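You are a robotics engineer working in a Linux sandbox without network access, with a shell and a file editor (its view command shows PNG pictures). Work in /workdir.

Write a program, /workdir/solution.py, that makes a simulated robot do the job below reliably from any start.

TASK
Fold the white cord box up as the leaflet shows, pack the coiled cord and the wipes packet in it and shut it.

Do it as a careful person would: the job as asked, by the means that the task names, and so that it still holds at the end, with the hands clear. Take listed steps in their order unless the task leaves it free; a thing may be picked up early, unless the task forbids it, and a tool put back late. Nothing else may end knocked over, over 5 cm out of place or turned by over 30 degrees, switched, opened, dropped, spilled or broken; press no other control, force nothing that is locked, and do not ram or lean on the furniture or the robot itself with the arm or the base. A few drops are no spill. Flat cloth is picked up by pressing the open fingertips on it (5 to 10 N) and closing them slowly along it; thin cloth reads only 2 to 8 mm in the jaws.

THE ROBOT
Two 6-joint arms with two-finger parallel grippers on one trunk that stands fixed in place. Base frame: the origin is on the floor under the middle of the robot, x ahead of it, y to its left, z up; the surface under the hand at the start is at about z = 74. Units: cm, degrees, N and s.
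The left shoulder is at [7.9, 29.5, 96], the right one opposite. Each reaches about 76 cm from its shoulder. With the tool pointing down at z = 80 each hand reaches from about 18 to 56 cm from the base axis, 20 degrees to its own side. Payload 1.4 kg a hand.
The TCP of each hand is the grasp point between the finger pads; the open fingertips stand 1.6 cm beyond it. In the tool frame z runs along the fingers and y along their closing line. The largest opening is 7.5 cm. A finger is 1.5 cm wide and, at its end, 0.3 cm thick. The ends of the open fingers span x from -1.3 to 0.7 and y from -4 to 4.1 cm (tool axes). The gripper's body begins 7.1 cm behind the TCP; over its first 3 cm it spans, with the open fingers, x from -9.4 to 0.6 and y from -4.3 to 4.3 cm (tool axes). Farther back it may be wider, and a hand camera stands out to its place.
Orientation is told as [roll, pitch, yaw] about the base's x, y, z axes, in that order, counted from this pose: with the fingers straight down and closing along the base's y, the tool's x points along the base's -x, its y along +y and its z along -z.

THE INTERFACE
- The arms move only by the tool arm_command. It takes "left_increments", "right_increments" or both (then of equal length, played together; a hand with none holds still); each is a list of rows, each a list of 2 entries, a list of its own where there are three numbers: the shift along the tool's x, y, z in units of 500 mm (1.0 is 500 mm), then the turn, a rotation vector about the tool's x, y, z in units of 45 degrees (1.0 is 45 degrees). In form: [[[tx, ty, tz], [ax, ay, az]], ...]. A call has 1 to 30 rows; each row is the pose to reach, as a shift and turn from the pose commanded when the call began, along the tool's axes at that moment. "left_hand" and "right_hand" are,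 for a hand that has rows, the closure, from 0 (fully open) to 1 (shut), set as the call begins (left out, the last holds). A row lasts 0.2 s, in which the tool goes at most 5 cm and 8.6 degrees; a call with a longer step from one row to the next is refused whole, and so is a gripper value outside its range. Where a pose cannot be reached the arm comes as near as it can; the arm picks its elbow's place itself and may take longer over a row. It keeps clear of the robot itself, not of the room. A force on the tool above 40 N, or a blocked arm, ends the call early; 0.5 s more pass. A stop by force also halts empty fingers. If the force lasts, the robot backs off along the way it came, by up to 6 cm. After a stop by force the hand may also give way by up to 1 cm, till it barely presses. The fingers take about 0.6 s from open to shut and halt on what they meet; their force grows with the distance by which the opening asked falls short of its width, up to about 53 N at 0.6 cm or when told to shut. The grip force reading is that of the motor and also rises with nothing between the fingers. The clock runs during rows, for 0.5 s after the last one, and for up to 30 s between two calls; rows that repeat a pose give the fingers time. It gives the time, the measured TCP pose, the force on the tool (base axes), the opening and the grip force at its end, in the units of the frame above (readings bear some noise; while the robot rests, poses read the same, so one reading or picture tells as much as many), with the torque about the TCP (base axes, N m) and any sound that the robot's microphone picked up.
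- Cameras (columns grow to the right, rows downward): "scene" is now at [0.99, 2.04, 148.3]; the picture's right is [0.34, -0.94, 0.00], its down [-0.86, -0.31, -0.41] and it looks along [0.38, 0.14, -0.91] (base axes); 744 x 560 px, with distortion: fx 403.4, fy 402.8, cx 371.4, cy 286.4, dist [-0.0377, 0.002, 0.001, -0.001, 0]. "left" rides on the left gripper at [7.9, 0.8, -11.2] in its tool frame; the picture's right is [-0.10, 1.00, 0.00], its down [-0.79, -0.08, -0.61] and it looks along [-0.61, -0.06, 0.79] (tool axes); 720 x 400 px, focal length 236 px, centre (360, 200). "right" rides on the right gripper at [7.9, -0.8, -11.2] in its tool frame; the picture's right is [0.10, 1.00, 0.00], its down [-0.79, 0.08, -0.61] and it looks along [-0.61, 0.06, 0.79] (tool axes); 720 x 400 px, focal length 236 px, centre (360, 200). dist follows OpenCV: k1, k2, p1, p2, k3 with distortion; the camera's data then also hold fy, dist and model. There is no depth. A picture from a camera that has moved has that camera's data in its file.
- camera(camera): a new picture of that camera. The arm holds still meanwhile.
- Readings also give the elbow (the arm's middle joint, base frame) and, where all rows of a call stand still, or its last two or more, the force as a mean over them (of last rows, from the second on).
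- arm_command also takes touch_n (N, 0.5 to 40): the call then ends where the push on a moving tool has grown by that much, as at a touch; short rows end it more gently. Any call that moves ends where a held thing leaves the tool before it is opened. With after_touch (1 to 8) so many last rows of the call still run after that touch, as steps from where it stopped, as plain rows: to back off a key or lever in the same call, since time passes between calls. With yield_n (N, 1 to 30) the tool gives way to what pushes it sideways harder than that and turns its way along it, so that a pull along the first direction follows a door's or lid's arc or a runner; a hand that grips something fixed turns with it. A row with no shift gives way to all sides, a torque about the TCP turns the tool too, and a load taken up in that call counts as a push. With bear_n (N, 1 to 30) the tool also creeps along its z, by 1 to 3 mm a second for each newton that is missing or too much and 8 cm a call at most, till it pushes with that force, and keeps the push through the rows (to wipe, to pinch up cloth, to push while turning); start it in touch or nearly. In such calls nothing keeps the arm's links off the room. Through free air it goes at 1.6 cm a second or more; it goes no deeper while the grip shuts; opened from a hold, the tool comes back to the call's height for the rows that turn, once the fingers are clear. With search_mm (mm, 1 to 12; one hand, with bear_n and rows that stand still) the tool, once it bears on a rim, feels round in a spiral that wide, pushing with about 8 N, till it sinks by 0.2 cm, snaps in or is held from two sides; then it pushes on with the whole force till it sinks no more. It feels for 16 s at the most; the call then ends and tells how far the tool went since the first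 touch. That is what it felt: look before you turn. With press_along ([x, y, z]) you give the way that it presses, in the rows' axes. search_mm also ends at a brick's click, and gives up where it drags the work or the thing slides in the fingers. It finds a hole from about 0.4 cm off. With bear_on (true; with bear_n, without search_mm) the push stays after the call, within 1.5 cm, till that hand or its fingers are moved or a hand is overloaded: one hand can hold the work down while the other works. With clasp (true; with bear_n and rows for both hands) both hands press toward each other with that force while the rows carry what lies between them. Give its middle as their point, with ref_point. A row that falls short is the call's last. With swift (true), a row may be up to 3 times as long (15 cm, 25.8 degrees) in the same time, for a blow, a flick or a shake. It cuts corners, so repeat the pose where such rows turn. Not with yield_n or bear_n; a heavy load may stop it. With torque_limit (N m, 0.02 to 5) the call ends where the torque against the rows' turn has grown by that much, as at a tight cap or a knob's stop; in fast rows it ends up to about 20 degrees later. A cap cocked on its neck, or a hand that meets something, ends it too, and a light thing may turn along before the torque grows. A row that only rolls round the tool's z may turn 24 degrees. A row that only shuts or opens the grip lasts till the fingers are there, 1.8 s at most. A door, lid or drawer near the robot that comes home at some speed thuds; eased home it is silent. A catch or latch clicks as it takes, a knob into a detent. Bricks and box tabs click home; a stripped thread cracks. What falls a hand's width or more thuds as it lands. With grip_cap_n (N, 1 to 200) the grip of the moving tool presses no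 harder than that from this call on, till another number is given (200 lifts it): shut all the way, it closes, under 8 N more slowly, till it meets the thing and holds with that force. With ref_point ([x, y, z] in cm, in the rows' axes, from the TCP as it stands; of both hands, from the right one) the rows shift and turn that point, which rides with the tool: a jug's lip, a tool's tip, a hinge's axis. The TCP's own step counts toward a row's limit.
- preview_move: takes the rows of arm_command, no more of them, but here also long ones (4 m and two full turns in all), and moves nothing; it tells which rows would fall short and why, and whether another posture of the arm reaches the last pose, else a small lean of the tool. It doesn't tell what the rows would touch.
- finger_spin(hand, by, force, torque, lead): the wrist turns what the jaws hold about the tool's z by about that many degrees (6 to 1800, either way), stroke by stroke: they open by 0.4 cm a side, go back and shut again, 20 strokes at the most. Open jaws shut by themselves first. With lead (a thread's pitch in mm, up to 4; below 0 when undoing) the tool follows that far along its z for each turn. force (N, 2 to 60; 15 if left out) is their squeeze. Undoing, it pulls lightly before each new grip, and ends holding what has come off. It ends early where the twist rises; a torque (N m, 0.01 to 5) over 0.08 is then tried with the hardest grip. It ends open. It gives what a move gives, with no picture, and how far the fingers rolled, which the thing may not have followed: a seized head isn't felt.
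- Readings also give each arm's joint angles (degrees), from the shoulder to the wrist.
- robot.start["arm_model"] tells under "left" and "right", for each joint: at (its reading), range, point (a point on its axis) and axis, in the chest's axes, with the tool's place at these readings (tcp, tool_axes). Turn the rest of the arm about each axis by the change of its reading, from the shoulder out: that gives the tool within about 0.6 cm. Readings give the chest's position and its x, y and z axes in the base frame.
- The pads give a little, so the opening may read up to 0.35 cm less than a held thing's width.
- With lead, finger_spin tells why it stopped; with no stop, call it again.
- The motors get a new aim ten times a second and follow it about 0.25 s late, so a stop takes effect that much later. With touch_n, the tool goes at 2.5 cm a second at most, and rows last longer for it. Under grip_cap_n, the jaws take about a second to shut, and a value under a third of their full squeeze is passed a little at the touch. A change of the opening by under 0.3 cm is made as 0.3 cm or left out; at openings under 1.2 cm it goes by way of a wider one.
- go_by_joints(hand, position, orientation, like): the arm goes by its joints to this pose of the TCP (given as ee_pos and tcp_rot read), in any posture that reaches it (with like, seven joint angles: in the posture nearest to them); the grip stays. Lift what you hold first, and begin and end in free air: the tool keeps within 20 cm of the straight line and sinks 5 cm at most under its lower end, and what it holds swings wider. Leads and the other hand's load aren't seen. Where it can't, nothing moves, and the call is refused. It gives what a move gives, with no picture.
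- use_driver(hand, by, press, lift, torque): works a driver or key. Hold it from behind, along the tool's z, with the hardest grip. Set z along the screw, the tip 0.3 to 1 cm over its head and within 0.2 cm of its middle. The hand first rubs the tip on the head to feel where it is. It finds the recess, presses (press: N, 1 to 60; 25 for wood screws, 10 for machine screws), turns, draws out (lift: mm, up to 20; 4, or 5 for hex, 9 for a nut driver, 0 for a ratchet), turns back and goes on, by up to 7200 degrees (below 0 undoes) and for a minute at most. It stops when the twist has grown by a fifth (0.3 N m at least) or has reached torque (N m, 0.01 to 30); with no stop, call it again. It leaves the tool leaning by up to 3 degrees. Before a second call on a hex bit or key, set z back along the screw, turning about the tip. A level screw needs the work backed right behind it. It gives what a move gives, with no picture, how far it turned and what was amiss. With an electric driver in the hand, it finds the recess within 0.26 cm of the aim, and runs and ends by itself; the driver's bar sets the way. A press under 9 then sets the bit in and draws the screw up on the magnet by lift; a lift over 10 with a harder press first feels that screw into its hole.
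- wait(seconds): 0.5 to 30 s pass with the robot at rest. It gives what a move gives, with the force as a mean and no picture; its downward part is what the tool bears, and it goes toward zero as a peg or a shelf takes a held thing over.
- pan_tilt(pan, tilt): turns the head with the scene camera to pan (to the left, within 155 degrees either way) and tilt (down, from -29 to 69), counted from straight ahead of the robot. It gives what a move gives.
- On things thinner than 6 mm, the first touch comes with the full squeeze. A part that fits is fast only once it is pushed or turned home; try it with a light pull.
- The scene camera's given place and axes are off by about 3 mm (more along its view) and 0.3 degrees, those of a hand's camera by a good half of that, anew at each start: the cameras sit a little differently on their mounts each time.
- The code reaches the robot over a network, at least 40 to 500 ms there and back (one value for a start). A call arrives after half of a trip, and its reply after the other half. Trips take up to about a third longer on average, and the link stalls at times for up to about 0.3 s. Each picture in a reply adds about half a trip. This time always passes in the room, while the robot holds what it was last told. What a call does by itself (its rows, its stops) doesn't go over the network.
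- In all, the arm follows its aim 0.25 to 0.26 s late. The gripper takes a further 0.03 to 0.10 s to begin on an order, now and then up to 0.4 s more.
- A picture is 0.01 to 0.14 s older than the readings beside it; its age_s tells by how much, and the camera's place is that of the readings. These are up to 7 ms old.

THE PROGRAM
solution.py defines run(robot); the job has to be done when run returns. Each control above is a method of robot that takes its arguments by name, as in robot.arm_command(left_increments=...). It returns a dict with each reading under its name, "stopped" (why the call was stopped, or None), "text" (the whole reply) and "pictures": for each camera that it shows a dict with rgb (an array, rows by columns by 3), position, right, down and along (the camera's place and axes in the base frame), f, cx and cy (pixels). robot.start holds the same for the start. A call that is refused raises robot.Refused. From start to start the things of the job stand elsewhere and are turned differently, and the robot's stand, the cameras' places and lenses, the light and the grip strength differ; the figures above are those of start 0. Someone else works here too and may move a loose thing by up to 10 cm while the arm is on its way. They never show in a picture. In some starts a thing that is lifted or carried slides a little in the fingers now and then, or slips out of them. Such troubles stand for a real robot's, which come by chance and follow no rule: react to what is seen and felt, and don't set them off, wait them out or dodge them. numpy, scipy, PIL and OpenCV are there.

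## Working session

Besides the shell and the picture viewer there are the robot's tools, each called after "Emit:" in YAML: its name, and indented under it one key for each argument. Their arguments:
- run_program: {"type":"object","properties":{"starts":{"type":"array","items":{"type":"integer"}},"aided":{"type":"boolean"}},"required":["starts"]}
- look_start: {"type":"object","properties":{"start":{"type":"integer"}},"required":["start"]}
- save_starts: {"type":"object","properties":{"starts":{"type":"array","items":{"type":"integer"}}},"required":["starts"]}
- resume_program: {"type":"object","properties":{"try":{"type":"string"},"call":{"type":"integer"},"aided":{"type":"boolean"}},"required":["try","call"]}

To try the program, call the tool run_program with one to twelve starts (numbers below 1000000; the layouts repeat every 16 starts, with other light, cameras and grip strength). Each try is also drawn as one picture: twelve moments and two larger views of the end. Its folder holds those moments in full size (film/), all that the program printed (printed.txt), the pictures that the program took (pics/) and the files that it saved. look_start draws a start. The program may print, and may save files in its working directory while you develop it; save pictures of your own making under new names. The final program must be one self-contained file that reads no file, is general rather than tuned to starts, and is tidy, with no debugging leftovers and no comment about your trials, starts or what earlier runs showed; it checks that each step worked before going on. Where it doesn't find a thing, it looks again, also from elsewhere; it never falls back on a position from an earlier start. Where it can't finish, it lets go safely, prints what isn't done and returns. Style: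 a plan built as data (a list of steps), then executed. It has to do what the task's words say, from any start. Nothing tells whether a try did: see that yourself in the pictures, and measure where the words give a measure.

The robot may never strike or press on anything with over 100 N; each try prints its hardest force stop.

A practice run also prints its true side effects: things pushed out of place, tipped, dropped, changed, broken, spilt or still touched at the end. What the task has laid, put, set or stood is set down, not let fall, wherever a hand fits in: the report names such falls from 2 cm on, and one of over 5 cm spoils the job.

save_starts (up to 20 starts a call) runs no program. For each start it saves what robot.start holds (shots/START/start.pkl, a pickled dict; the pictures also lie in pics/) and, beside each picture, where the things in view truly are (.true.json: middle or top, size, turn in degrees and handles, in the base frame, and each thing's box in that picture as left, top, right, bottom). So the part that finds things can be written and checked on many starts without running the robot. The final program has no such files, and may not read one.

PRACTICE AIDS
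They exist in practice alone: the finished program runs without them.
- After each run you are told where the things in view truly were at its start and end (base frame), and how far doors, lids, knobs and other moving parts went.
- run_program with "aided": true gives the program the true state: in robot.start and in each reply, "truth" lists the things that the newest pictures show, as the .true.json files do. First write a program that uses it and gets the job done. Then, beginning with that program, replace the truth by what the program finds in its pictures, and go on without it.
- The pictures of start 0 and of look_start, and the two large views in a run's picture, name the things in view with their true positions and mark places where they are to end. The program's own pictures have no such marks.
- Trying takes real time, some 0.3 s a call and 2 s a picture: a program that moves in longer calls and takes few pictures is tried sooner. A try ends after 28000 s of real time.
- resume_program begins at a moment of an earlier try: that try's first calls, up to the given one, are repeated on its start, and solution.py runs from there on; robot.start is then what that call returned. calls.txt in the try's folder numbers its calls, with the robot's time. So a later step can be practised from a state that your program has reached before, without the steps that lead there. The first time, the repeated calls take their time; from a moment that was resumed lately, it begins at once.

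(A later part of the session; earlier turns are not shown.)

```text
start 48: the program ran to its end; ended at 1089 s after 654 calls; force stops 0; side effects: none; picture: runs/086_start48/film.png
truly, at the start (base frame, cm): white cord box middle [41.3, 10.5, 74.1], turned -25.0 degrees; coiled cord middle [23.4, 23.4, 74.8], turned -84.0 degrees; white cord box inside top [41.4, 10.6, 74.3], turned -25.0 degrees; wipes packet middle [29.8, -12.3, 74.8], turned -50.0 degrees; white cord box inner wall middle [35.4, -2.2, 74.1], turned to 0.0 degrees (shut 90.0, open 0.0); white cord box wall top middle [36.5, 0.2, 74.1], turned to -0.0 degrees (shut 90.0, open 0.0); white cord box left front ear middle [27.8, 7.0, 74.1], turned to -0.0 degrees (shut 90.0, open 0.0); white cord box front wall middle [37.7, 2.7, 74.1], turned to -0.0 degrees (shut 90.0, open 0.0); white cord box left back ear middle [35.2, 22.8, 74.1], turned to 0.0 degrees (shut 90.0, open 0.0); white cord box left side middle [31.5, 15.0, 74.1], turned to -0.0 degrees (shut 90.0, open 0.0); white cord box right front ear middle [47.3, -2.1, 74.1], turned to -0.0 degrees (shut 90.0, open 0.0); white cord box left lid wing middle [39.7, 30.0, 74.1], turned to 0.0 degrees (shut 90.0, open 0.0); white cord box back wall middle [44.9, 18.3, 74.1], turned to -0.0 degrees (shut 90.0, open 0.0); white cord box lid middle [48.3, 25.7, 74.1], turned to -0.0 degrees (shut 90.0, open 0.0); white cord box right side middle [51.1, 6.0, 74.1], turned to -0.0 degrees (shut 90.0, open 0.0); white cord box lid flap middle [51.6, 32.6, 74.1], turned to 0.0 degrees (shut 90.0, open 0.0)
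truly, at the end (base frame, cm): coiled cord middle [36.5, 3.1, 75.1], turned 164.0 degrees; white cord box inside top [33.9, 3.3, 74.3], turned -1.0 degrees; orange patch cord middle [29.3, -41.0, 74.2]; orange plug middle [42.9, -38.6, 74.5], turned -90.0 degrees; blue patch cord middle [28.9, -50.4, 74.2]; orange plug middle [42.9, -43.4, 74.5], turned -90.0 degrees; blue plug middle [42.5, -48.0, 74.5], turned -90.0 degrees; blue plug middle [42.5, -52.8, 74.5], turned -90.0 degrees; white cord box back wall middle [34.0, 9.5, 76.5], turned to 87.4 degrees (shut 90.0, open 0.0); teal plug middle [42.9, -57.4, 74.5], turned -90.0 degrees; light source middle [56.8, -51.0, 78.6], turned -90.0 degrees; white cord box lid middle [33.9, 3.8, 78.7], turned to 94.3 degrees (shut 90.0, open 0.0); white cord box left lid wing middle [25.9, 3.7, 76.9], turned to 88.7 degrees (shut 90.0, open 0.0); white cord box left side middle [25.5, 3.2, 76.5], turned to 89.5 degrees (shut 90.0, open 0.0); white cord box wall top middle [33.8, -2.8, 78.9], turned to 84.3 degrees (shut 90.0, open 0.0); white cord box front wall middle [33.8, -3.1, 76.5], turned to 89.4 degrees (shut 90.0, open 0.0)
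truly, parts that move: white cord box inner wall turns from 90 (shut) to 0 (open) degrees: 0 at the start, 0 to 106.7 on the way, 94.8 at the end; white cord box wall top turns from 90 (shut) to 0 (open) degrees: -0 at the start, -0 to 98.4 on the way, 84.3 at the end; white cord box left front ear turns from 90 (shut) to 0 (open) degrees: -0 at the start, -11.8 to 163.1 on the way, 89.6 at the end; white cord box front wall turns from 90 (shut) to 0 (open) degrees: -0 at the start, -0 to 92.6 on the way, 89.4 at the end; white cord box left back ear turns from 90 (shut) to 0 (open) degrees: 0 at the start, -11.8 to 164.3 on the way, 89.3 at the end; white cord box left side turns from 90 (shut) to 0 (open) degrees: -0 at the start, -0.2 to 140.2 on the way, 89.5 at the end; white cord box right front ear turns from 90 (shut) to 0 (open) degrees: -0 at the start, -8.9 to 156.4 on the way, 89.6 at the end; white cord box left lid wing turns from 90 (shut) to 0 (open) degrees: 0 at the start, 0 to 150.6 on the way, 88.7 at the end
Could not fold up the right side: a move was cut short: right hand out of reach, approached as far as the arm can: row 4 (row 4: the arm would meet the robot's body; short by 0.4 cm and 2.0 degrees).
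  at call 162  | 31.5 -0.7 74.2 y-0.3 t0
The box is folded, packed and shut.
calls 654 Ls90 T84 B87 D94 Lw89 C(36.5 3.1 75.1 y164 t0) W(29.0 2.6 75.1 y89 t0) [(404, 'click, click')]

start 49: the program ran to its end; ended at 1361 s after 631 calls; force stops 0; side effects: none; picture: runs/086_start49/film.png
truly, at the start (base frame, cm): white cord box middle [40.3, -8.0, 74.1], turned -82.0 degrees; coiled cord middle [55.3, 22.2, 74.8], turned 104.0 degrees; white cord box inside top [40.4, -7.9, 74.3], turned -82.0 degrees; wipes packet middle [39.9, -31.7, 74.8], turned -30.0 degrees; white cord box right side middle [41.8, -18.6, 74.1], turned to -0.0 degrees (shut 90.0, open 0.0); white cord box right front ear middle [33.0, -19.8, 74.1], turned to -0.0 degrees (shut 90.0, open 0.0); white cord box left front ear middle [30.0, 1.5, 74.1], turned to -0.0 degrees (shut 90.0, open 0.0); white cord box left side middle [38.7, 2.7, 74.1], turned to 0.0 degrees (shut 90.0, open 0.0); white cord box right back ear middle [50.2, -17.4, 74.1], turned to 0.0 degrees (shut 90.0, open 0.0); white cord box front wall middle [31.7, -9.2, 74.1], turned to -0.0 degrees (shut 90.0, open 0.0); white cord box wall top middle [29.0, -9.5, 74.1], turned to -0.0 degrees (shut 90.0, open 0.0); white cord box left back ear middle [47.2, 3.9, 74.1], turned to 0.0 degrees (shut 90.0, open 0.0); white cord box inner wall middle [26.4, -9.9, 74.1], turned to -0.0 degrees (shut 90.0, open 0.0); white cord box back wall middle [48.8, -6.7, 74.1], turned to -0.0 degrees (shut 90.0, open 0.0); white cord box right lid wing middle [58.4, -15.2, 74.1], turned to 0.0 degrees (shut 90.0, open 0.0); white cord box left lid wing middle [55.7, 4.0, 74.1], turned to 0.0 degrees (shut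 90.0, open 0.0)
truly, at the end (base frame, cm): coiled cord middle [37.1, 3.5, 75.1], turned -14.0 degrees; white cord box inside top [34.4, 3.5, 74.3], turned 0.0 degrees; orange patch cord middle [39.3, -46.0, 74.2]; blue patch cord middle [38.9, -55.4, 74.2]; white cord box back wall middle [34.4, 9.7, 76.5], turned to 87.5 degrees (shut 90.0, open 0.0); orange plug middle [52.9, -43.6, 74.5], turned -90.0 degrees; orange plug middle [52.9, -48.4, 74.5], turned -90.0 degrees; white cord box lid middle [34.4, 4.1, 78.6], turned to 95.3 degrees (shut 90.0, open 0.0); blue plug middle [52.5, -53.0, 74.5], turned -90.0 degrees; white cord box left lid wing middle [26.4, 3.9, 76.8], turned to 88.5 degrees (shut 90.0, open 0.0); white cord box left side middle [25.9, 3.4, 76.5], turned to 89.8 degrees (shut 90.0, open 0.0); white cord box wall top middle [34.3, -2.6, 78.9], turned to 84.1 degrees (shut 90.0, open 0.0); white cord box right lid wing middle [42.3, 3.8, 76.8], turned to 88.6 degrees (shut 90.0, open 0.0); white cord box front wall middle [34.3, -2.9, 76.5], turned to 89.4 degrees (shut 90.0, open 0.0); blue plug middle [52.5, -57.8, 74.5], turned -90.0 degrees; white cord box right side middle [42.8, 3.3, 76.5], turned to 89.8 degrees (shut 90.0, open 0.0)
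truly, parts that move: white cord box right side turns from 90 (shut) to 0 (open) degrees: -0 at the start, -0 to 137.5 on the way, 89.8 at the end; white cord box right front ear turns from 90 (shut) to 0 (open) degrees: -0 at the start, -6.2 to 160.1 on the way, 89.6 at the end; white cord box left front ear turns from 90 (shut) to 0 (open) degrees: -0 at the start, -10.5 to 163.7 on the way, 89.6 at the end; white cord box left side turns from 90 (shut) to 0 (open) degrees: 0 at the start, -0.2 to 139.5 on the way, 89.8 at the end; white cord box right back ear turns from 90 (shut) to 0 (open) degrees: 0 at the start, -6.2 to 162.4 on the way, 89.3 at the end; white cord box front wall turns from 90 (shut) to 0 (open) degrees: -0 at the start, -0 to 93 on the way, 89.4 at the end; white cord box wall top turns from 90 (shut) to 0 (open) degrees: -0 at the start, -0 to 101.2 on the way, 84.1 at the end; white cord box left back ear turns from 90 (shut) to 0 (open) degrees: 0 at the start, -10.4 to 162.2 on the way, 89.3 at the end
Could not gauge the left hand in steep poses: the hand does not hold the wipes.
  at call 81  | 40.3 -8.0 74.1 y7.8 t0
The box is folded, packed and shut.
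calls 631 Ls90 Rs90 F89 T84 B88 D95 Lw88 Rw89 C(37.1 3.5 75.1 y-14 t0) W(29.4 3.0 75.1 y90 t0) [(376, 'click, click')]

start 50: the program ran to its end; ended at 873 s after 456 calls; force stops 1, the hardest at 40 N; side effects: none; picture: runs/086_start50/film.png
truly, at the start (base frame, cm): white cord box middle [28.9, -1.9, 74.1], turned -56.0 degrees; coiled cord middle [34.3, 25.5, 74.8], turned -40.0 degrees; white cord box inside top [29.0, -1.8, 74.3], turned -56.0 degrees; wipes packet middle [48.9, -13.5, 74.8], turned -96.0 degrees; white cord box left lid wing middle [37.7, 15.6, 74.1], turned to 0.0 degrees (shut 90.0, open 0.0); white cord box left back ear middle [30.1, 11.8, 74.1], turned to 0.0 degrees (shut 90.0, open 0.0); orange patch cord middle [29.3, -41.0, 74.2]; blue patch cord middle [28.9, -50.4, 74.2]; white cord box lid middle [42.8, 7.4, 74.1], turned to -0.0 degrees (shut 90.0, open 0.0); white cord box back wall middle [36.1, 2.9, 74.1], turned to -0.0 degrees (shut 90.0, open 0.0); white cord box lid flap middle [49.2, 11.6, 74.1], turned to 0.0 degrees (shut 90.0, open 0.0); white cord box left side middle [22.9, 7.1, 74.1], turned to 0.0 degrees (shut 90.0, open 0.0); blue plug middle [42.5, -48.0, 74.5], turned -90.0 degrees; orange plug middle [42.9, -43.4, 74.5], turned -90.0 degrees; blue plug middle [42.5, -52.8, 74.5], turned -90.0 degrees; orange plug middle [42.9, -38.6, 74.5], turned -90.0 degrees
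truly, at the end (base frame, cm): white cord box middle [34.2, 1.3, 74.2], turned 0.0 degrees; coiled cord middle [47.1, 42.1, 74.8], turned -107.0 degrees; white cord box inside top [34.2, 1.5, 74.3], turned 0.0 degrees; wipes packet middle [52.7, -21.8, 74.8], turned -180.0 degrees; orange patch cord middle [29.3, -41.0, 74.2]; white cord box lid flap middle [34.3, 25.7, 74.2], turned to 0.2 degrees (shut 90.0, open 0.0); orange plug middle [42.9, -38.6, 74.5], turned -90.0 degrees; orange plug middle [42.9, -43.4, 74.5], turned -90.0 degrees; blue patch cord middle [28.9, -50.4, 74.2]; white cord box left lid wing middle [24.6, 18.3, 74.2], turned to 0.6 degrees (shut 90.0, open 0.0); white cord box lid middle [34.3, 18.0, 74.2], turned to 0.2 degrees (shut 90.0, open 0.0); blue plug middle [42.5, -48.0, 74.5], turned -90.0 degrees; white cord box inner wall middle [34.2, -8.6, 80.8], turned to 0.2 degrees (shut 90.0, open 0.0); blue plug middle [42.5, -52.8, 74.5], turned -90.0 degrees; white cord box right lid wing middle [43.9, 18.3, 74.2], turned to 0.6 degrees (shut 90.0, open 0.0); white cord box wall top middle [34.2, -7.9, 78.2], turned to 22.3 degrees (shut 90.0, open 0.0)
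truly, parts that move: white cord box left lid wing turns from 90 (shut) to 0 (open) degrees: 0 at the start, 0 to 0.8 on the way, 0.6 at the end; white cord box left back ear turns from 90 (shut) to 0 (open) degrees: 0 at the start, -7.8 to 163.9 on the way, 73.8 at the end; white cord box lid turns from 90 (shut) to 0 (open) degrees: -0 at the start, -0.3 to 6.8 on the way, 0.2 at the end; white cord box back wall turns from 90 (shut) to 0 (open) degrees: -0 at the start, -9.4 to 11.2 on the way, 1.9 at the end; white cord box lid flap turns from 90 (shut) to 0 (open) degrees: 0 at the start, 0 to 0.3 on the way, 0.2 at the end; white cord box left side turns from 90 (shut) to 0 (open) degrees: 0 at the start, -0.2 to 138.3 on the way, 81.2 at the end; white cord box right front ear turns from 90 (shut) to 0 (open) degrees: -0 at the start, -15.7 to 154.2 on the way, 87.6 at the end; white cord box right side turns from 90 (shut) to 0 (open) degrees: -0 at the start, -0 to 141.8 on the way, 84.5 at the end
Could not gauge the left hand in steep poses: the hand does not hold the cord.
  at call 65  | 28.9 -1.9 74.1 y33.3 t0
Could not roll the front wall over the ears till its tabs click: a move was cut short: right hand out of reach, approached as far as the arm can: row 1 (row 1: the arm would meet the other arm; short by 0.4 cm and 0.0 degrees).
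Could not let go: a move was cut short: left hand out of reach, approached as far as the arm can: row 1 (row 1: the arm would meet the other arm; short by 3.0 cm and 6.0 degrees).
Could not let go: a move was cut short: left hand out of reach, approached as far as the arm can: row 9 (row 9: joint 4 at its end (1 is at the shoulder); short by 2.0 cm and 2.0 degrees).
  at call 343 Ls78 Lb73 Rb88 | 33.5 8.9 74.2 y90.5 t0
Could not roll the front wall over the ears till its tabs click: a move was cut short: right hand out of reach, approached as far as the arm can: row 1 (row 1: the arm would meet the other arm; short by 0.9 cm and 2.0 degrees).
Could not let go: a move was cut short: left hand out of reach, approached as far as the arm can: row 1 (row 1: the arm would meet the other arm; short by 2.8 cm and 5.0 degrees).
Could not let go: a move was cut short: left hand out of reach, approached as far as the arm can: row 9 (row 9: joint 4 at its end (1 is at the shoulder); short by 2.0 cm and 2.0 degrees).
  at call 373 Lb73 | 33.0 2.2 74.2 y90.9 t0
Could not roll the front wall over the ears till its tabs click: a move was cut short: stopped in row 7 (right hand): the force on the tool passed its limit at 40 N (the readings are from after the stop); the commanded pose is now the measured one.
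  at call 456 Lb74 T22 | 34.2 1.3 74.2 y0.0 t0
calls 456 Lb74 T22 | 34.2 1.3 74.2 y0.0 t0 W(52.7 -21.8 74.8 y-180 t0) None

start 51: the program ran to its end; ended at 1252 s after 632 calls; force stops 0; side effects: none; picture: runs/086_start51/film.png
truly, at the start (base frame, cm): white cord box middle [38.4, 0.4, 74.1], turned -83.0 degrees; coiled cord middle [37.5, 36.1, 74.8], turned -126.0 degrees; white cord box inside top [38.6, 0.5, 74.3], turned -83.0 degrees; wipes packet middle [40.2, -20.8, 74.8], turned -157.0 degrees; white cord box right front ear middle [31.0, -11.4, 74.1], turned to -0.0 degrees (shut 90.0, open 0.0); white cord box right side middle [39.8, -10.2, 74.1], turned to -0.0 degrees (shut 90.0, open 0.0); white cord box front wall middle [29.9, -0.7, 74.1], turned to -0.0 degrees (shut 90.0, open 0.0); white cord box wall top middle [27.2, -1.0, 74.1], turned to -0.0 degrees (shut 90.0, open 0.0); white cord box inner wall middle [24.6, -1.4, 74.1], turned to 0.0 degrees (shut 90.0, open 0.0); white cord box left front ear middle [28.3, 10.0, 74.1], turned to -0.0 degrees (shut 90.0, open 0.0); white cord box right back ear middle [48.3, -9.1, 74.1], turned to 0.0 degrees (shut 90.0, open 0.0); white cord box left side middle [37.0, 11.1, 74.1], turned to -0.0 degrees (shut 90.0, open 0.0); white cord box back wall middle [47.0, 1.6, 74.1], turned to -0.0 degrees (shut 90.0, open 0.0); white cord box left back ear middle [45.5, 12.2, 74.1], turned to 0.0 degrees (shut 90.0, open 0.0); white cord box right lid wing middle [56.5, -7.0, 74.1], turned to 0.0 degrees (shut 90.0, open 0.0); white cord box lid middle [55.0, 2.6, 74.1], turned to -0.0 degrees (shut 90.0, open 0.0)
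truly, at the end (base frame, cm): coiled cord middle [37.2, 3.5, 75.1], turned 153.0 degrees; white cord box inside top [34.1, 4.0, 74.3], turned 0.0 degrees; wipes packet middle [29.1, 3.1, 75.1], turned -87.0 degrees; orange patch cord middle [34.3, -36.0, 74.2]; blue patch cord middle [33.9, -45.4, 74.2]; orange plug middle [47.9, -33.6, 74.5], turned -90.0 degrees; orange plug middle [47.9, -38.4, 74.5], turned -90.0 degrees; blue plug middle [47.5, -43.0, 74.5], turned -90.0 degrees; blue plug middle [47.5, -47.8, 74.5], turned -90.0 degrees; white cord box back wall middle [34.1, 10.2, 76.5], turned to 87.5 degrees (shut 90.0, open 0.0); teal plug middle [47.9, -52.4, 74.5], turned -90.0 degrees; white cord box lid middle [34.1, 4.5, 78.6], turned to 94.8 degrees (shut 90.0, open 0.0); white cord box left lid wing middle [26.2, 4.3, 76.9], turned to 88.9 degrees (shut 90.0, open 0.0); light source middle [61.8, -46.0, 78.6], turned -90.0 degrees; white cord box left side middle [25.7, 3.8, 76.5], turned to 89.6 degrees (shut 90.0, open 0.0); white cord box wall top middle [34.2, -2.1, 78.9], turned to 83.1 degrees (shut 90.0, open 0.0)
truly, parts that move: white cord box right front ear turns from 90 (shut) to 0 (open) degrees: -0 at the start, -9.1 to 156.6 on the way, 89.6 at the end; white cord box right side turns from 90 (shut) to 0 (open) degrees: -0 at the start, -0 to 138.9 on the way, 89.6 at the end; white cord box front wall turns from 90 (shut) to 0 (open) degrees: -0 at the start, -0 to 92.8 on the way, 89.4 at the end; white cord box wall top turns from 90 (shut) to 0 (open) degrees: -0 at the start, -0 to 97.7 on the way, 83.1 at the end; white cord box inner wall turns from 90 (shut) to 0 (open) degrees: 0 at the start, 0 to 108.5 on the way, 96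 at the end; white cord box left front ear turns from 90 (shut) to 0 (open) degrees: -0 at the start, -11.4 to 163.5 on the way, 89.6 at the end; white cord box right back ear turns from 90 (shut) to 0 (open) degrees: 0 at the start, -9.1 to 163.3 on the way, 89.3 at the end; white cord box left side turns from 90 (shut) to 0 (open) degrees: -0 at the start, -0.2 to 140 on the way, 89.6 at the end
The box is folded, packed and shut.
calls 632 Ls90 T83 B88 D95 Lw89 C(37.2 3.5 75.1 y153 t0) W(29.1 3.1 75.1 y-87 t0) [(372, 'click, click')]

start 52: the program ran to its end; ended at 934 s after 543 calls; force stops 1, the hardest at 40 N; side effects: none; picture: runs/086_start52/film.png
truly, at the start (base frame, cm): white cord box middle [37.6, 4.7, 74.1], turned -91.0 degrees; coiled cord middle [48.0, 26.0, 74.8], turned 103.0 degrees; white cord box inside top [37.8, 4.7, 74.3], turned -91.0 degrees; wipes packet middle [33.4, -21.0, 74.8], turned 142.0 degrees; white cord box left side middle [37.7, 15.5, 74.1], turned to -0.0 degrees (shut 90.0, open 0.0); white cord box left front ear middle [28.9, 15.5, 74.1], turned to -0.0 degrees (shut 90.0, open 0.0); white cord box left back ear middle [46.3, 15.4, 74.1], turned to 0.0 degrees (shut 90.0, open 0.0); white cord box right front ear middle [28.6, -6.0, 74.1], turned to -0.0 degrees (shut 90.0, open 0.0); white cord box front wall middle [29.0, 4.8, 74.1], turned to -0.0 degrees (shut 90.0, open 0.0); white cord box wall top middle [26.3, 4.8, 74.1], turned to -0.0 degrees (shut 90.0, open 0.0); white cord box right side middle [37.5, -6.1, 74.1], turned to -0.0 degrees (shut 90.0, open 0.0); white cord box back wall middle [46.2, 4.6, 74.1], turned to -0.0 degrees (shut 90.0, open 0.0); white cord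 box inner wall middle [23.6, 4.8, 74.1], turned to 0.0 degrees (shut 90.0, open 0.0); white cord box left lid wing middle [54.7, 14.2, 74.1], turned to 0.0 degrees (shut 90.0, open 0.0); white cord box lid middle [54.3, 4.5, 74.1], turned to -0.0 degrees (shut 90.0, open 0.0); white cord box right back ear middle [46.0, -6.1, 74.1], turned to 0.0 degrees (shut 90.0, open 0.0)
truly, at the end (base frame, cm): white cord box middle [32.8, -0.9, 74.2], turned 0.0 degrees; coiled cord middle [47.4, 40.8, 74.8], turned 70.0 degrees; white cord box inside top [32.8, -0.7, 74.3], turned 0.0 degrees; wipes packet middle [52.7, -22.1, 74.8], turned -180.0 degrees; orange patch cord middle [34.3, -41.0, 74.2]; white cord box lid flap middle [32.7, 23.5, 74.2], turned to 0.2 degrees (shut 90.0, open 0.0); blue patch cord middle [33.9, -50.4, 74.2]; orange plug middle [47.9, -38.6, 74.5], turned -90.0 degrees; white cord box inner wall middle [32.8, -12.0, 78.2], turned to 25.9 degrees (shut 90.0, open 0.0); white cord box lid middle [32.7, 15.8, 74.2], turned to -0.0 degrees (shut 90.0, open 0.0); orange plug middle [47.9, -43.4, 74.5], turned -90.0 degrees; white cord box left lid wing middle [23.1, 16.1, 74.2], turned to 0.7 degrees (shut 90.0, open 0.0); white cord box wall top middle [32.8, -11.9, 75.6], turned to 52.3 degrees (shut 90.0, open 0.0); blue plug middle [47.5, -48.0, 74.5], turned -90.0 degrees; white cord box right lid wing middle [42.4, 16.1, 74.2], turned to 0.8 degrees (shut 90.0, open 0.0); blue plug middle [47.5, -52.8, 74.5], turned -90.0 degrees
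truly, parts that move: white cord box left side turns from 90 (shut) to 0 (open) degrees: -0 at the start, -0.2 to 136.8 on the way, 79.8 at the end; white cord box left front ear turns from 90 (shut) to 0 (open) degrees: -0 at the start, -4.8 to 163.8 on the way, 91.1 at the end; white cord box left back ear turns from 90 (shut) to 0 (open) degrees: 0 at the start, -4.8 to 164.1 on the way, 85.1 at the end; white cord box right front ear turns from 90 (shut) to 0 (open) degrees: -0 at the start, -6 to 157.5 on the way, 89.1 at the end; white cord box front wall turns from 90 (shut) to 0 (open) degrees: -0 at the start, -0.1 to 94.5 on the way, 13.4 at the end; white cord box wall top turns from 90 (shut) to 0 (open) degrees: -0 at the start, -0 to 115 on the way, 52.3 at the end; white cord box right side turns from 90 (shut) to 0 (open) degrees: -0 at the start, -0 to 137.4 on the way, 80.6 at the end; white cord box back wall turns from 90 (shut) to 0 (open) degrees: -0 at the start, -9 to 11.2 on the way, -0 at the end
Could not roll the front wall over the ears till its tabs click: a move was cut short: stopped in row 2 (right hand): the force on the tool passed its limit at 40 N (the readings are from after the stop); the commanded pose is now the measured one.
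  at call 362 Lb90 F54 T59 I35 | 33.6 0.1 74.2 y88.6 t0
Could not roll the front wall over the ears till its tabs click: a move was cut short: right hand out of reach, approached as far as the arm can: row 1 (row 1: the arm would meet the other arm; short by 2.6 cm and 5.0 degrees).
  at call 395 Ls82 Lb90 Rb88 | 33.6 8.3 74.2 y91.4 t0
Could not roll the front wall over the ears till its tabs click: a move was cut short: right hand out of reach, approached as far as the arm can: row 1 (row 1: the arm would meet the other arm; short by 1.8 cm and 3.0 degrees).
Could not let go: a move was cut short: left hand out of reach, approached as far as the arm can: row 1 (row 1: the arm would meet the other arm; short by 2.4 cm and 5.0 degrees).
  at call 440 Lb85 Rb86 T60 | 33.6 5.1 74.2 y92.7 t0
Could not roll the front wall over the ears till its tabs click: the tabs have not clicked.
  at call 543 Lf91 F13 T52 I26 | 32.8 -0.9 74.2 y90.0 t0
calls 543 Lf91 F13 T52 I26 | 32.8 -0.9 74.2 y90.0 t0 W(52.7 -22.1 74.8 y-180 t0) None

start 53: the program ran to its end; ended at 1304 s after 623 calls; force stops 0; side effects: none; picture: runs/086_start53/film.png
truly, at the start (base frame, cm): white cord box middle [32.8, 7.2, 74.1], turned -84.0 degrees; coiled cord middle [30.1, 31.1, 74.8], turned 142.0 degrees; white cord box inside top [33.0, 7.2, 74.3], turned -84.0 degrees; wipes packet middle [37.2, -19.1, 74.8], turned -38.0 degrees; white cord box right front ear middle [25.2, -4.5, 74.1], turned to -0.0 degrees (shut 90.0, open 0.0); white cord box right side middle [34.0, -3.5, 74.1], turned to -0.0 degrees (shut 90.0, open 0.0); white cord box front wall middle [24.3, 6.3, 74.1], turned to -0.0 degrees (shut 90.0, open 0.0); white cord box wall top middle [21.6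, 6.0, 74.1], turned to -0.0 degrees (shut 90.0, open 0.0); white cord box inner wall middle [19.0, 5.7, 74.1], turned to 0.0 degrees (shut 90.0, open 0.0); white cord box left side middle [31.7, 17.9, 74.1], turned to -0.0 degrees (shut 90.0, open 0.0); white cord box left back ear middle [40.2, 18.8, 74.1], turned to 0.0 degrees (shut 90.0, open 0.0); white cord box left front ear middle [22.9, 16.9, 74.1], turned to -0.0 degrees (shut 90.0, open 0.0); white cord box right back ear middle [42.5, -2.6, 74.1], turned to 0.0 degrees (shut 90.0, open 0.0); white cord box back wall middle [41.4, 8.1, 74.1], turned to -0.0 degrees (shut 90.0, open 0.0); white cord box left lid wing middle [48.7, 18.6, 74.1], turned to 0.0 degrees (shut 90.0, open 0.0); white cord box lid middle [49.5, 9.0, 74.1], turned to -0.0 degrees (shut 90.0, open 0.0)
truly, at the end (base frame, cm): coiled cord middle [36.4, 4.3, 75.1], turned -21.0 degrees; white cord box inside top [33.8, 4.4, 74.3], turned 0.0 degrees; orange patch cord middle [29.3, -31.0, 74.2]; blue patch cord middle [28.9, -40.4, 74.2]; blue plug middle [42.5, -38.0, 74.5], turned -90.0 degrees; orange plug middle [42.9, -33.4, 74.5], turned -90.0 degrees; orange plug middle [42.9, -28.6, 74.5], turned -90.0 degrees; blue plug middle [42.5, -42.8, 74.5], turned -90.0 degrees; teal plug middle [42.9, -47.4, 74.5], turned -90.0 degrees; white cord box back wall middle [33.8, 10.6, 76.5], turned to 87.4 degrees (shut 90.0, open 0.0); light source middle [56.8, -41.0, 78.6], turned -90.0 degrees; white cord box lid middle [33.8, 5.0, 78.6], turned to 94.5 degrees (shut 90.0, open 0.0); white cord box left lid wing middle [25.8, 4.8, 76.9], turned to 88.6 degrees (shut 90.0, open 0.0); white cord box left side middle [25.4, 4.3,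 76.5], turned to 89.6 degrees (shut 90.0, open 0.0); green plug middle [42.5, -61.6, 74.5], turned -90.0 degrees; white cord box wall top middle [33.8, -1.7, 78.9], turned to 84.2 degrees (shut 90.0, open 0.0)
truly, parts that move: white cord box right front ear turns from 90 (shut) to 0 (open) degrees: -0 at the start, -9.4 to 154.8 on the way, 89.6 at the end; white cord box right side turns from 90 (shut) to 0 (open) degrees: -0 at the start, -0 to 139 on the way, 89.6 at the end; white cord box front wall turns from 90 (shut) to 0 (open) degrees: -0 at the start, -0 to 92.3 on the way, 89.4 at the end; white cord box wall top turns from 90 (shut) to 0 (open) degrees: -0 at the start, -0 to 98 on the way, 84.2 at the end; white cord box inner wall turns from 90 (shut) to 0 (open) degrees: 0 at the start, 0 to 107.8 on the way, 94.9 at the end; white cord box left side turns from 90 (shut) to 0 (open) degrees: -0 at the start, -0.2 to 141.9 on the way, 89.6 at the end; white cord box left back ear turns from 90 (shut) to 0 (open) degrees: 0 at the start, -15.9 to 164.3 on the way, 89.4 at the end; white cord box left front ear turns from 90 (shut) to 0 (open) degrees: -0 at the start, -15.9 to 163.8 on the way, 89.6 at the end
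The box is folded, packed and shut.
calls 623 Ls90 B87 D94 Lw89 C(36.4 4.3 75.1 y-21 t0) W(28.8 4.1 75.1 y90 t0) [(374, 'click, click')]

start 56: the program ran to its end; ended at 1193 s after 620 calls; force stops 0; side effects: none; picture: runs/086_start56/film.png
truly, at the start (base frame, cm): white cord box middle [31.4, 11.6, 74.1], turned -97.0 degrees; coiled cord middle [28.1, 35.9, 74.8], turned 48.0 degrees; white cord box inside top [31.5, 11.6, 74.3], turned -97.0 degrees; wipes packet middle [30.9, -12.9, 74.8], turned -6.0 degrees; white cord box left side middle [32.7, 22.3, 74.1], turned to -0.0 degrees (shut 90.0, open 0.0); white cord box left front ear middle [23.9, 23.4, 74.1], turned to -0.0 degrees (shut 90.0, open 0.0); white cord box right side middle [30.0, 0.9, 74.1], turned to -0.0 degrees (shut 90.0, open 0.0); white cord box right front ear middle [21.3, 2.0, 74.1], turned to -0.0 degrees (shut 90.0, open 0.0); white cord box left back ear middle [41.2, 21.2, 74.1], turned to 0.0 degrees (shut 90.0, open 0.0); white cord box right back ear middle [38.5, -0.1, 74.1], turned to 0.0 degrees (shut 90.0, open 0.0); white cord box front wall middle [22.8, 12.7, 74.1], turned to -0.0 degrees (shut 90.0, open 0.0); white cord box wall top middle [20.1, 13.0, 74.1], turned to -0.0 degrees (shut 90.0, open 0.0); white cord box inner wall middle [17.5, 13.3, 74.1], turned to 0.0 degrees (shut 90.0, open 0.0); white cord box back wall middle [39.9, 10.5, 74.1], turned to -0.0 degrees (shut 90.0, open 0.0); white cord box left lid wing middle [49.5, 19.1, 74.1], turned to 0.0 degrees (shut 90.0, open 0.0); white cord box right lid wing middle [47.0, -0.1, 74.1], turned to 0.0 degrees (shut 90.0, open 0.0)
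truly, at the end (base frame, cm): coiled cord middle [36.0, 4.6, 75.1], turned -16.0 degrees; white cord box inside top [33.3, 4.1, 74.3], turned 0.0 degrees; orange patch cord middle [29.3, -31.0, 74.2]; blue patch cord middle [28.9, -40.4, 74.2]; blue plug middle [42.5, -38.0, 74.5], turned -90.0 degrees; orange plug middle [42.9, -33.4, 74.5], turned -90.0 degrees; orange plug middle [42.9, -28.6, 74.5], turned -90.0 degrees; blue plug middle [42.5, -42.8, 74.5], turned -90.0 degrees; teal plug middle [42.9, -47.4, 74.5], turned -90.0 degrees; white cord box back wall middle [33.3, 10.3, 76.5], turned to 87.4 degrees (shut 90.0, open 0.0); light source middle [56.8, -41.0, 78.6], turned -90.0 degrees; white cord box lid middle [33.3, 4.6, 78.6], turned to 94.6 degrees (shut 90.0, open 0.0); white cord box left lid wing middle [25.3, 4.4, 76.9], turned to 88.1 degrees (shut 90.0, open 0.0); white cord box left side middle [24.9, 3.9, 76.5], turned to 89.6 degrees (shut 90.0, open 0.0); green plug middle [42.5, -61.6, 74.5], turned -90.0 degrees; white cord box wall top middle [33.3, -2.1, 78.9], turned to 83.3 degrees (shut 90.0, open 0.0)
truly, parts that move: white cord box left side turns from 90 (shut) to 0 (open) degrees: -0 at the start, -0.2 to 137.2 on the way, 89.6 at the end; white cord box left front ear turns from 90 (shut) to 0 (open) degrees: -0 at the start, -5.5 to 161.6 on the way, 89.6 at the end; white cord box right side turns from 90 (shut) to 0 (open) degrees: -0 at the start, -0 to 139.8 on the way, 89.6 at the end; white cord box right front ear turns from 90 (shut) to 0 (open) degrees: -0 at the start, -11 to 158 on the way, 89.6 at the end; white cord box left back ear turns from 90 (shut) to 0 (open) degrees: 0 at the start, -5.5 to 162.2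 on the way, 89.3 at the end; white cord box right back ear turns from 90 (shut) to 0 (open) degrees: 0 at the start, -11 to 162.8 on the way, 89.3 at the end; white cord box front wall turns from 90 (shut) to 0 (open) degrees: -0 at the start, -0 to 93 on the way, 89.4 at the end; white cord box wall top turns from 90 (shut) to 0 (open) degrees: -0 at the start, -0 to 97.7 on the way, 83.3 at the end
The box is folded, packed and shut.
calls 620 Ls90 B87 D95 Lw88 C(36.0 4.6 75.1 y-16 t0) W(27.7 3.6 75.1 y92 t0) [(367, 'click, click')]

start 57: the program ran to its end; ended at 1139 s after 701 calls; force stops 1, the hardest at 40 N; side effects: ft orange cord a was pushed out of place; ft orange cord b was pushed out of place; ft orange cord was pushed out of place; picture: runs/086_start57/film.png
truly, at the start (base frame, cm): white cord box middle [29.4, 15.6, 74.1], turned -108.0 degrees; coiled cord middle [49.0, 33.3, 74.8], turned -151.0 degrees; white cord box inside top [29.6, 15.5, 74.3], turned -108.0 degrees; wipes packet middle [22.5, -16.3, 74.8], turned -30.0 degrees; white cord box right side middle [26.0, 5.4, 74.1], turned to 0.0 degrees (shut 90.0, open 0.0); white cord box right back ear middle [34.1, 2.7, 74.1], turned to 0.0 degrees (shut 90.0, open 0.0); white cord box right front ear middle [17.6, 8.2, 74.1], turned to -0.0 degrees (shut 90.0, open 0.0); white cord box right lid wing middle [42.5, 1.0, 74.1], turned to 0.0 degrees (shut 90.0, open 0.0); white cord box back wall middle [37.6, 12.8, 74.1], turned to -0.0 degrees (shut 90.0, open 0.0); white cord box front wall middle [21.2, 18.3, 74.1], turned to -0.0 degrees (shut 90.0, open 0.0); white cord box lid middle [45.3, 10.3, 74.1], turned to -0.0 degrees (shut 90.0, open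 0.0); white cord box wall top middle [18.7, 19.1, 74.1], turned to -0.0 degrees (shut 90.0, open 0.0); white cord box left front ear middle [24.4, 28.6, 74.1], turned to -0.0 degrees (shut 90.0, open 0.0); white cord box inner wall middle [16.1, 20.0, 74.1], turned to -0.0 degrees (shut 90.0, open 0.0); white cord box lid flap middle [52.5, 7.9, 74.1], turned to 0.0 degrees (shut 90.0, open 0.0); orange patch cord middle [29.3, -31.0, 74.2]
truly, at the end (base frame, cm): white cord box middle [33.0, -0.1, 74.3], turned -2.0 degrees; coiled cord middle [47.4, 40.6, 74.8], turned -110.0 degrees; white cord box inside top [33.0, 0.1, 74.5], turned -2.0 degrees; wipes packet middle [55.4, -23.0, 74.8], turned -12.0 degrees; blue patch cord middle [28.9, -40.4, 74.2]; white cord box lid flap middle [33.7, 24.3, 74.3], turned to 0.2 degrees (shut 90.0, open 0.0); orange plug middle [42.8, -32.3, 74.5], turned -168.0 degrees; blue plug middle [42.5, -38.0, 74.5], turned -90.0 degrees; blue plug middle [42.5, -42.8, 74.5], turned -90.0 degrees; teal plug middle [42.9, -47.4, 74.5], turned -90.0 degrees; white cord box lid middle [33.4, 16.6, 74.3], turned to -0.2 degrees (shut 90.0, open 0.0); white cord box left lid wing middle [23.8, 17.2, 74.2], turned to 1.4 degrees (shut 90.0, open 0.0); white cord box right lid wing middle [43.1, 16.6, 74.5], turned to 0.9 degrees (shut 90.0, open 0.0); light source middle [56.8, -41.0, 78.6], turned -90.0 degrees; orange plug middle [43.1, -13.9, 74.5], turned 170.0 degrees; white cord box wall top middle [32.7, -6.0, 79.1], turned to 80.3 degrees (shut 90.0, open 0.0)
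truly, parts that move: white cord box right side turns from 90 (shut) to 0 (open) degrees: 0 at the start, -0.1 to 136.7 on the way, 88.9 at the end; white cord box right back ear turns from 90 (shut) to 0 (open) degrees: 0 at the start, -4.6 to 161.6 on the way, 78 at the end; white cord box right front ear turns from 90 (shut) to 0 (open) degrees: -0 at the start, -4.6 to 162.4 on the way, 89.6 at the end; white cord box right lid wing turns from 90 (shut) to 0 (open) degrees: 0 at the start, 0 to 1.4 on the way, 0.9 at the end; white cord box back wall turns from 90 (shut) to 0 (open) degrees: -0 at the start, -10 to 11.6 on the way, 0.1 at the end; white cord box front wall turns from 90 (shut) to 0 (open) degrees: -0 at the start, -0.1 to 93 on the way, 89.5 at the end; white cord box lid turns from 90 (shut) to 0 (open) degrees: -0 at the start, -0.4 to 7.4 on the way, -0.2 at the end; white cord box wall top turns from 90 (shut) to 0 (open) degrees: -0 at the start, -0 to 96.9 on the way, 80.3 at the end
Could not gauge the left hand in steep poses: the box does not come to its working place.
  at call 165  | 26.0 1.7 74.2 y-13.7 t0
Could not gauge the left hand in steep poses: the box does not come to its working place.
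  at call 280  | 24.0 -11.0 74.2 y-11.7 t0
Could not gauge the left hand in steep poses: the box does not come to its working place.
  at call 412  | 24.5 -16.6 74.2 y-8.4 t0
Could not roll the front wall over the ears till its tabs click: a move was cut short: stopped in row 9 (right hand): the force on the tool passed its limit at 40 N (the readings are from after the stop); the commanded pose is now the measured one.
  at call 701 T80 | 33.0 -0.1 74.3 y89.1 t1
calls 701 T80 | 33.0 -0.1 74.3 y89.1 t1 W(55.4 -23.0 74.8 y-12 t0) [(694, 'click, click')]

start 58: the program ran to its end; ended at 1242 s after 645 calls; force stops 0; side effects: none; picture: runs/086_start58/film.png
truly, at the start (base frame, cm): white cord box middle [36.4, -3.4, 74.1], turned -107.0 degrees; coiled cord middle [42.6, 20.0, 74.8], turned -80.0 degrees; white cord box inside top [36.6, -3.4, 74.3], turned -107.0 degrees; wipes packet middle [38.6, -26.6, 74.8], turned -45.0 degrees; white cord box left front ear middle [31.0, 9.4, 74.1], turned to -0.0 degrees (shut 90.0, open 0.0); white cord box right side middle [33.3, -13.7, 74.1], turned to -0.0 degrees (shut 90.0, open 0.0); white cord box right back ear middle [41.6, -16.1, 74.1], turned to 0.0 degrees (shut 90.0, open 0.0); white cord box left side middle [39.5, 6.9, 74.1], turned to -0.0 degrees (shut 90.0, open 0.0); white cord box front wall middle [28.1, -0.9, 74.1], turned to -0.0 degrees (shut 90.0, open 0.0); white cord box wall top middle [25.6, -0.2, 74.1], turned to -0.0 degrees (shut 90.0, open 0.0); white cord box right front ear middle [24.9, -11.2, 74.1], turned to -0.0 degrees (shut 90.0, open 0.0); white cord box inner wall middle [23.0, 0.6, 74.1], turned to 0.0 degrees (shut 90.0, open 0.0); white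 cord box back wall middle [44.7, -5.8, 74.1], turned to -0.0 degrees (shut 90.0, open 0.0); white cord box right lid wing middle [50.0, -17.5, 74.1], turned to 0.0 degrees (shut 90.0, open 0.0); white cord box left back ear middle [47.7, 4.5, 74.1], turned to 0.0 degrees (shut 90.0, open 0.0); white cord box lid middle [52.4, -8.1, 74.1], turned to -0.0 degrees (shut 90.0, open 0.0)
truly, at the end (base frame, cm): coiled cord middle [36.6, 4.5, 75.1], turned 163.0 degrees; white cord box inside top [33.9, 3.9, 74.3], turned -1.0 degrees; orange patch cord middle [29.3, -46.0, 74.2]; orange plug middle [42.9, -43.6, 74.5], turned -90.0 degrees; orange plug middle [42.9, -48.4, 74.5], turned -90.0 degrees; blue patch cord middle [28.9, -55.4, 74.2]; blue plug middle [42.5, -53.0, 74.5], turned -90.0 degrees; white cord box back wall middle [34.0, 10.1, 76.5], turned to 87.5 degrees (shut 90.0, open 0.0); blue plug middle [42.5, -57.8, 74.5], turned -90.0 degrees; white cord box lid middle [33.9, 4.4, 78.6], turned to 95.1 degrees (shut 90.0, open 0.0); white cord box left lid wing middle [25.9, 4.3, 76.8], turned to 88.4 degrees (shut 90.0, open 0.0); white cord box left side middle [25.5, 3.8, 76.5], turned to 89.7 degrees (shut 90.0, open 0.0); teal plug middle [42.9, -62.4, 74.5], turned -90.0 degrees; white cord box wall top middle [33.8, -2.2, 78.9], turned to 83.6 degrees (shut 90.0, open 0.0); light source middle [56.8, -56.0, 78.6], turned -90.0 degrees; white cord box right lid wing middle [41.9, 4.1, 76.8], turned to 87.7 degrees (shut 90.0, open 0.0)
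truly, parts that move: white cord box left front ear turns from 90 (shut) to 0 (open) degrees: -0 at the start, -10.3 to 163.9 on the way, 89.6 at the end; white cord box right side turns from 90 (shut) to 0 (open) degrees: -0 at the start, -0 to 137.6 on the way, 89.7 at the end; white cord box right back ear turns from 90 (shut) to 0 (open) degrees: 0 at the start, -6.3 to 158.8 on the way, 89.3 at the end; white cord box left side turns from 90 (shut) to 0 (open) degrees: -0 at the start, -0.2 to 139.4 on the way, 89.7 at the end; white cord box front wall turns from 90 (shut) to 0 (open) degrees: -0 at the start, -0 to 93.2 on the way, 89.4 at the end; white cord box wall top turns from 90 (shut) to 0 (open) degrees: -0 at the start, -0 to 98.4 on the way, 83.6 at the end; white cord box right front ear turns from 90 (shut) to 0 (open) degrees: -0 at the start, -6.4 to 158.3 on the way, 89.6 at the end; white cord box inner wall turns from 90 (shut) to 0 (open) degrees: 0 at the start, 0 to 109.5 on the way, 95.5 at the end
The box is folded, packed and shut.
calls 645 Ls90 T84 B88 D95 Lw88 C(36.6 4.5 75.1 y163 t0) W(28.7 2.9 75.1 y90 t0) [(367, 'click, click')]
```

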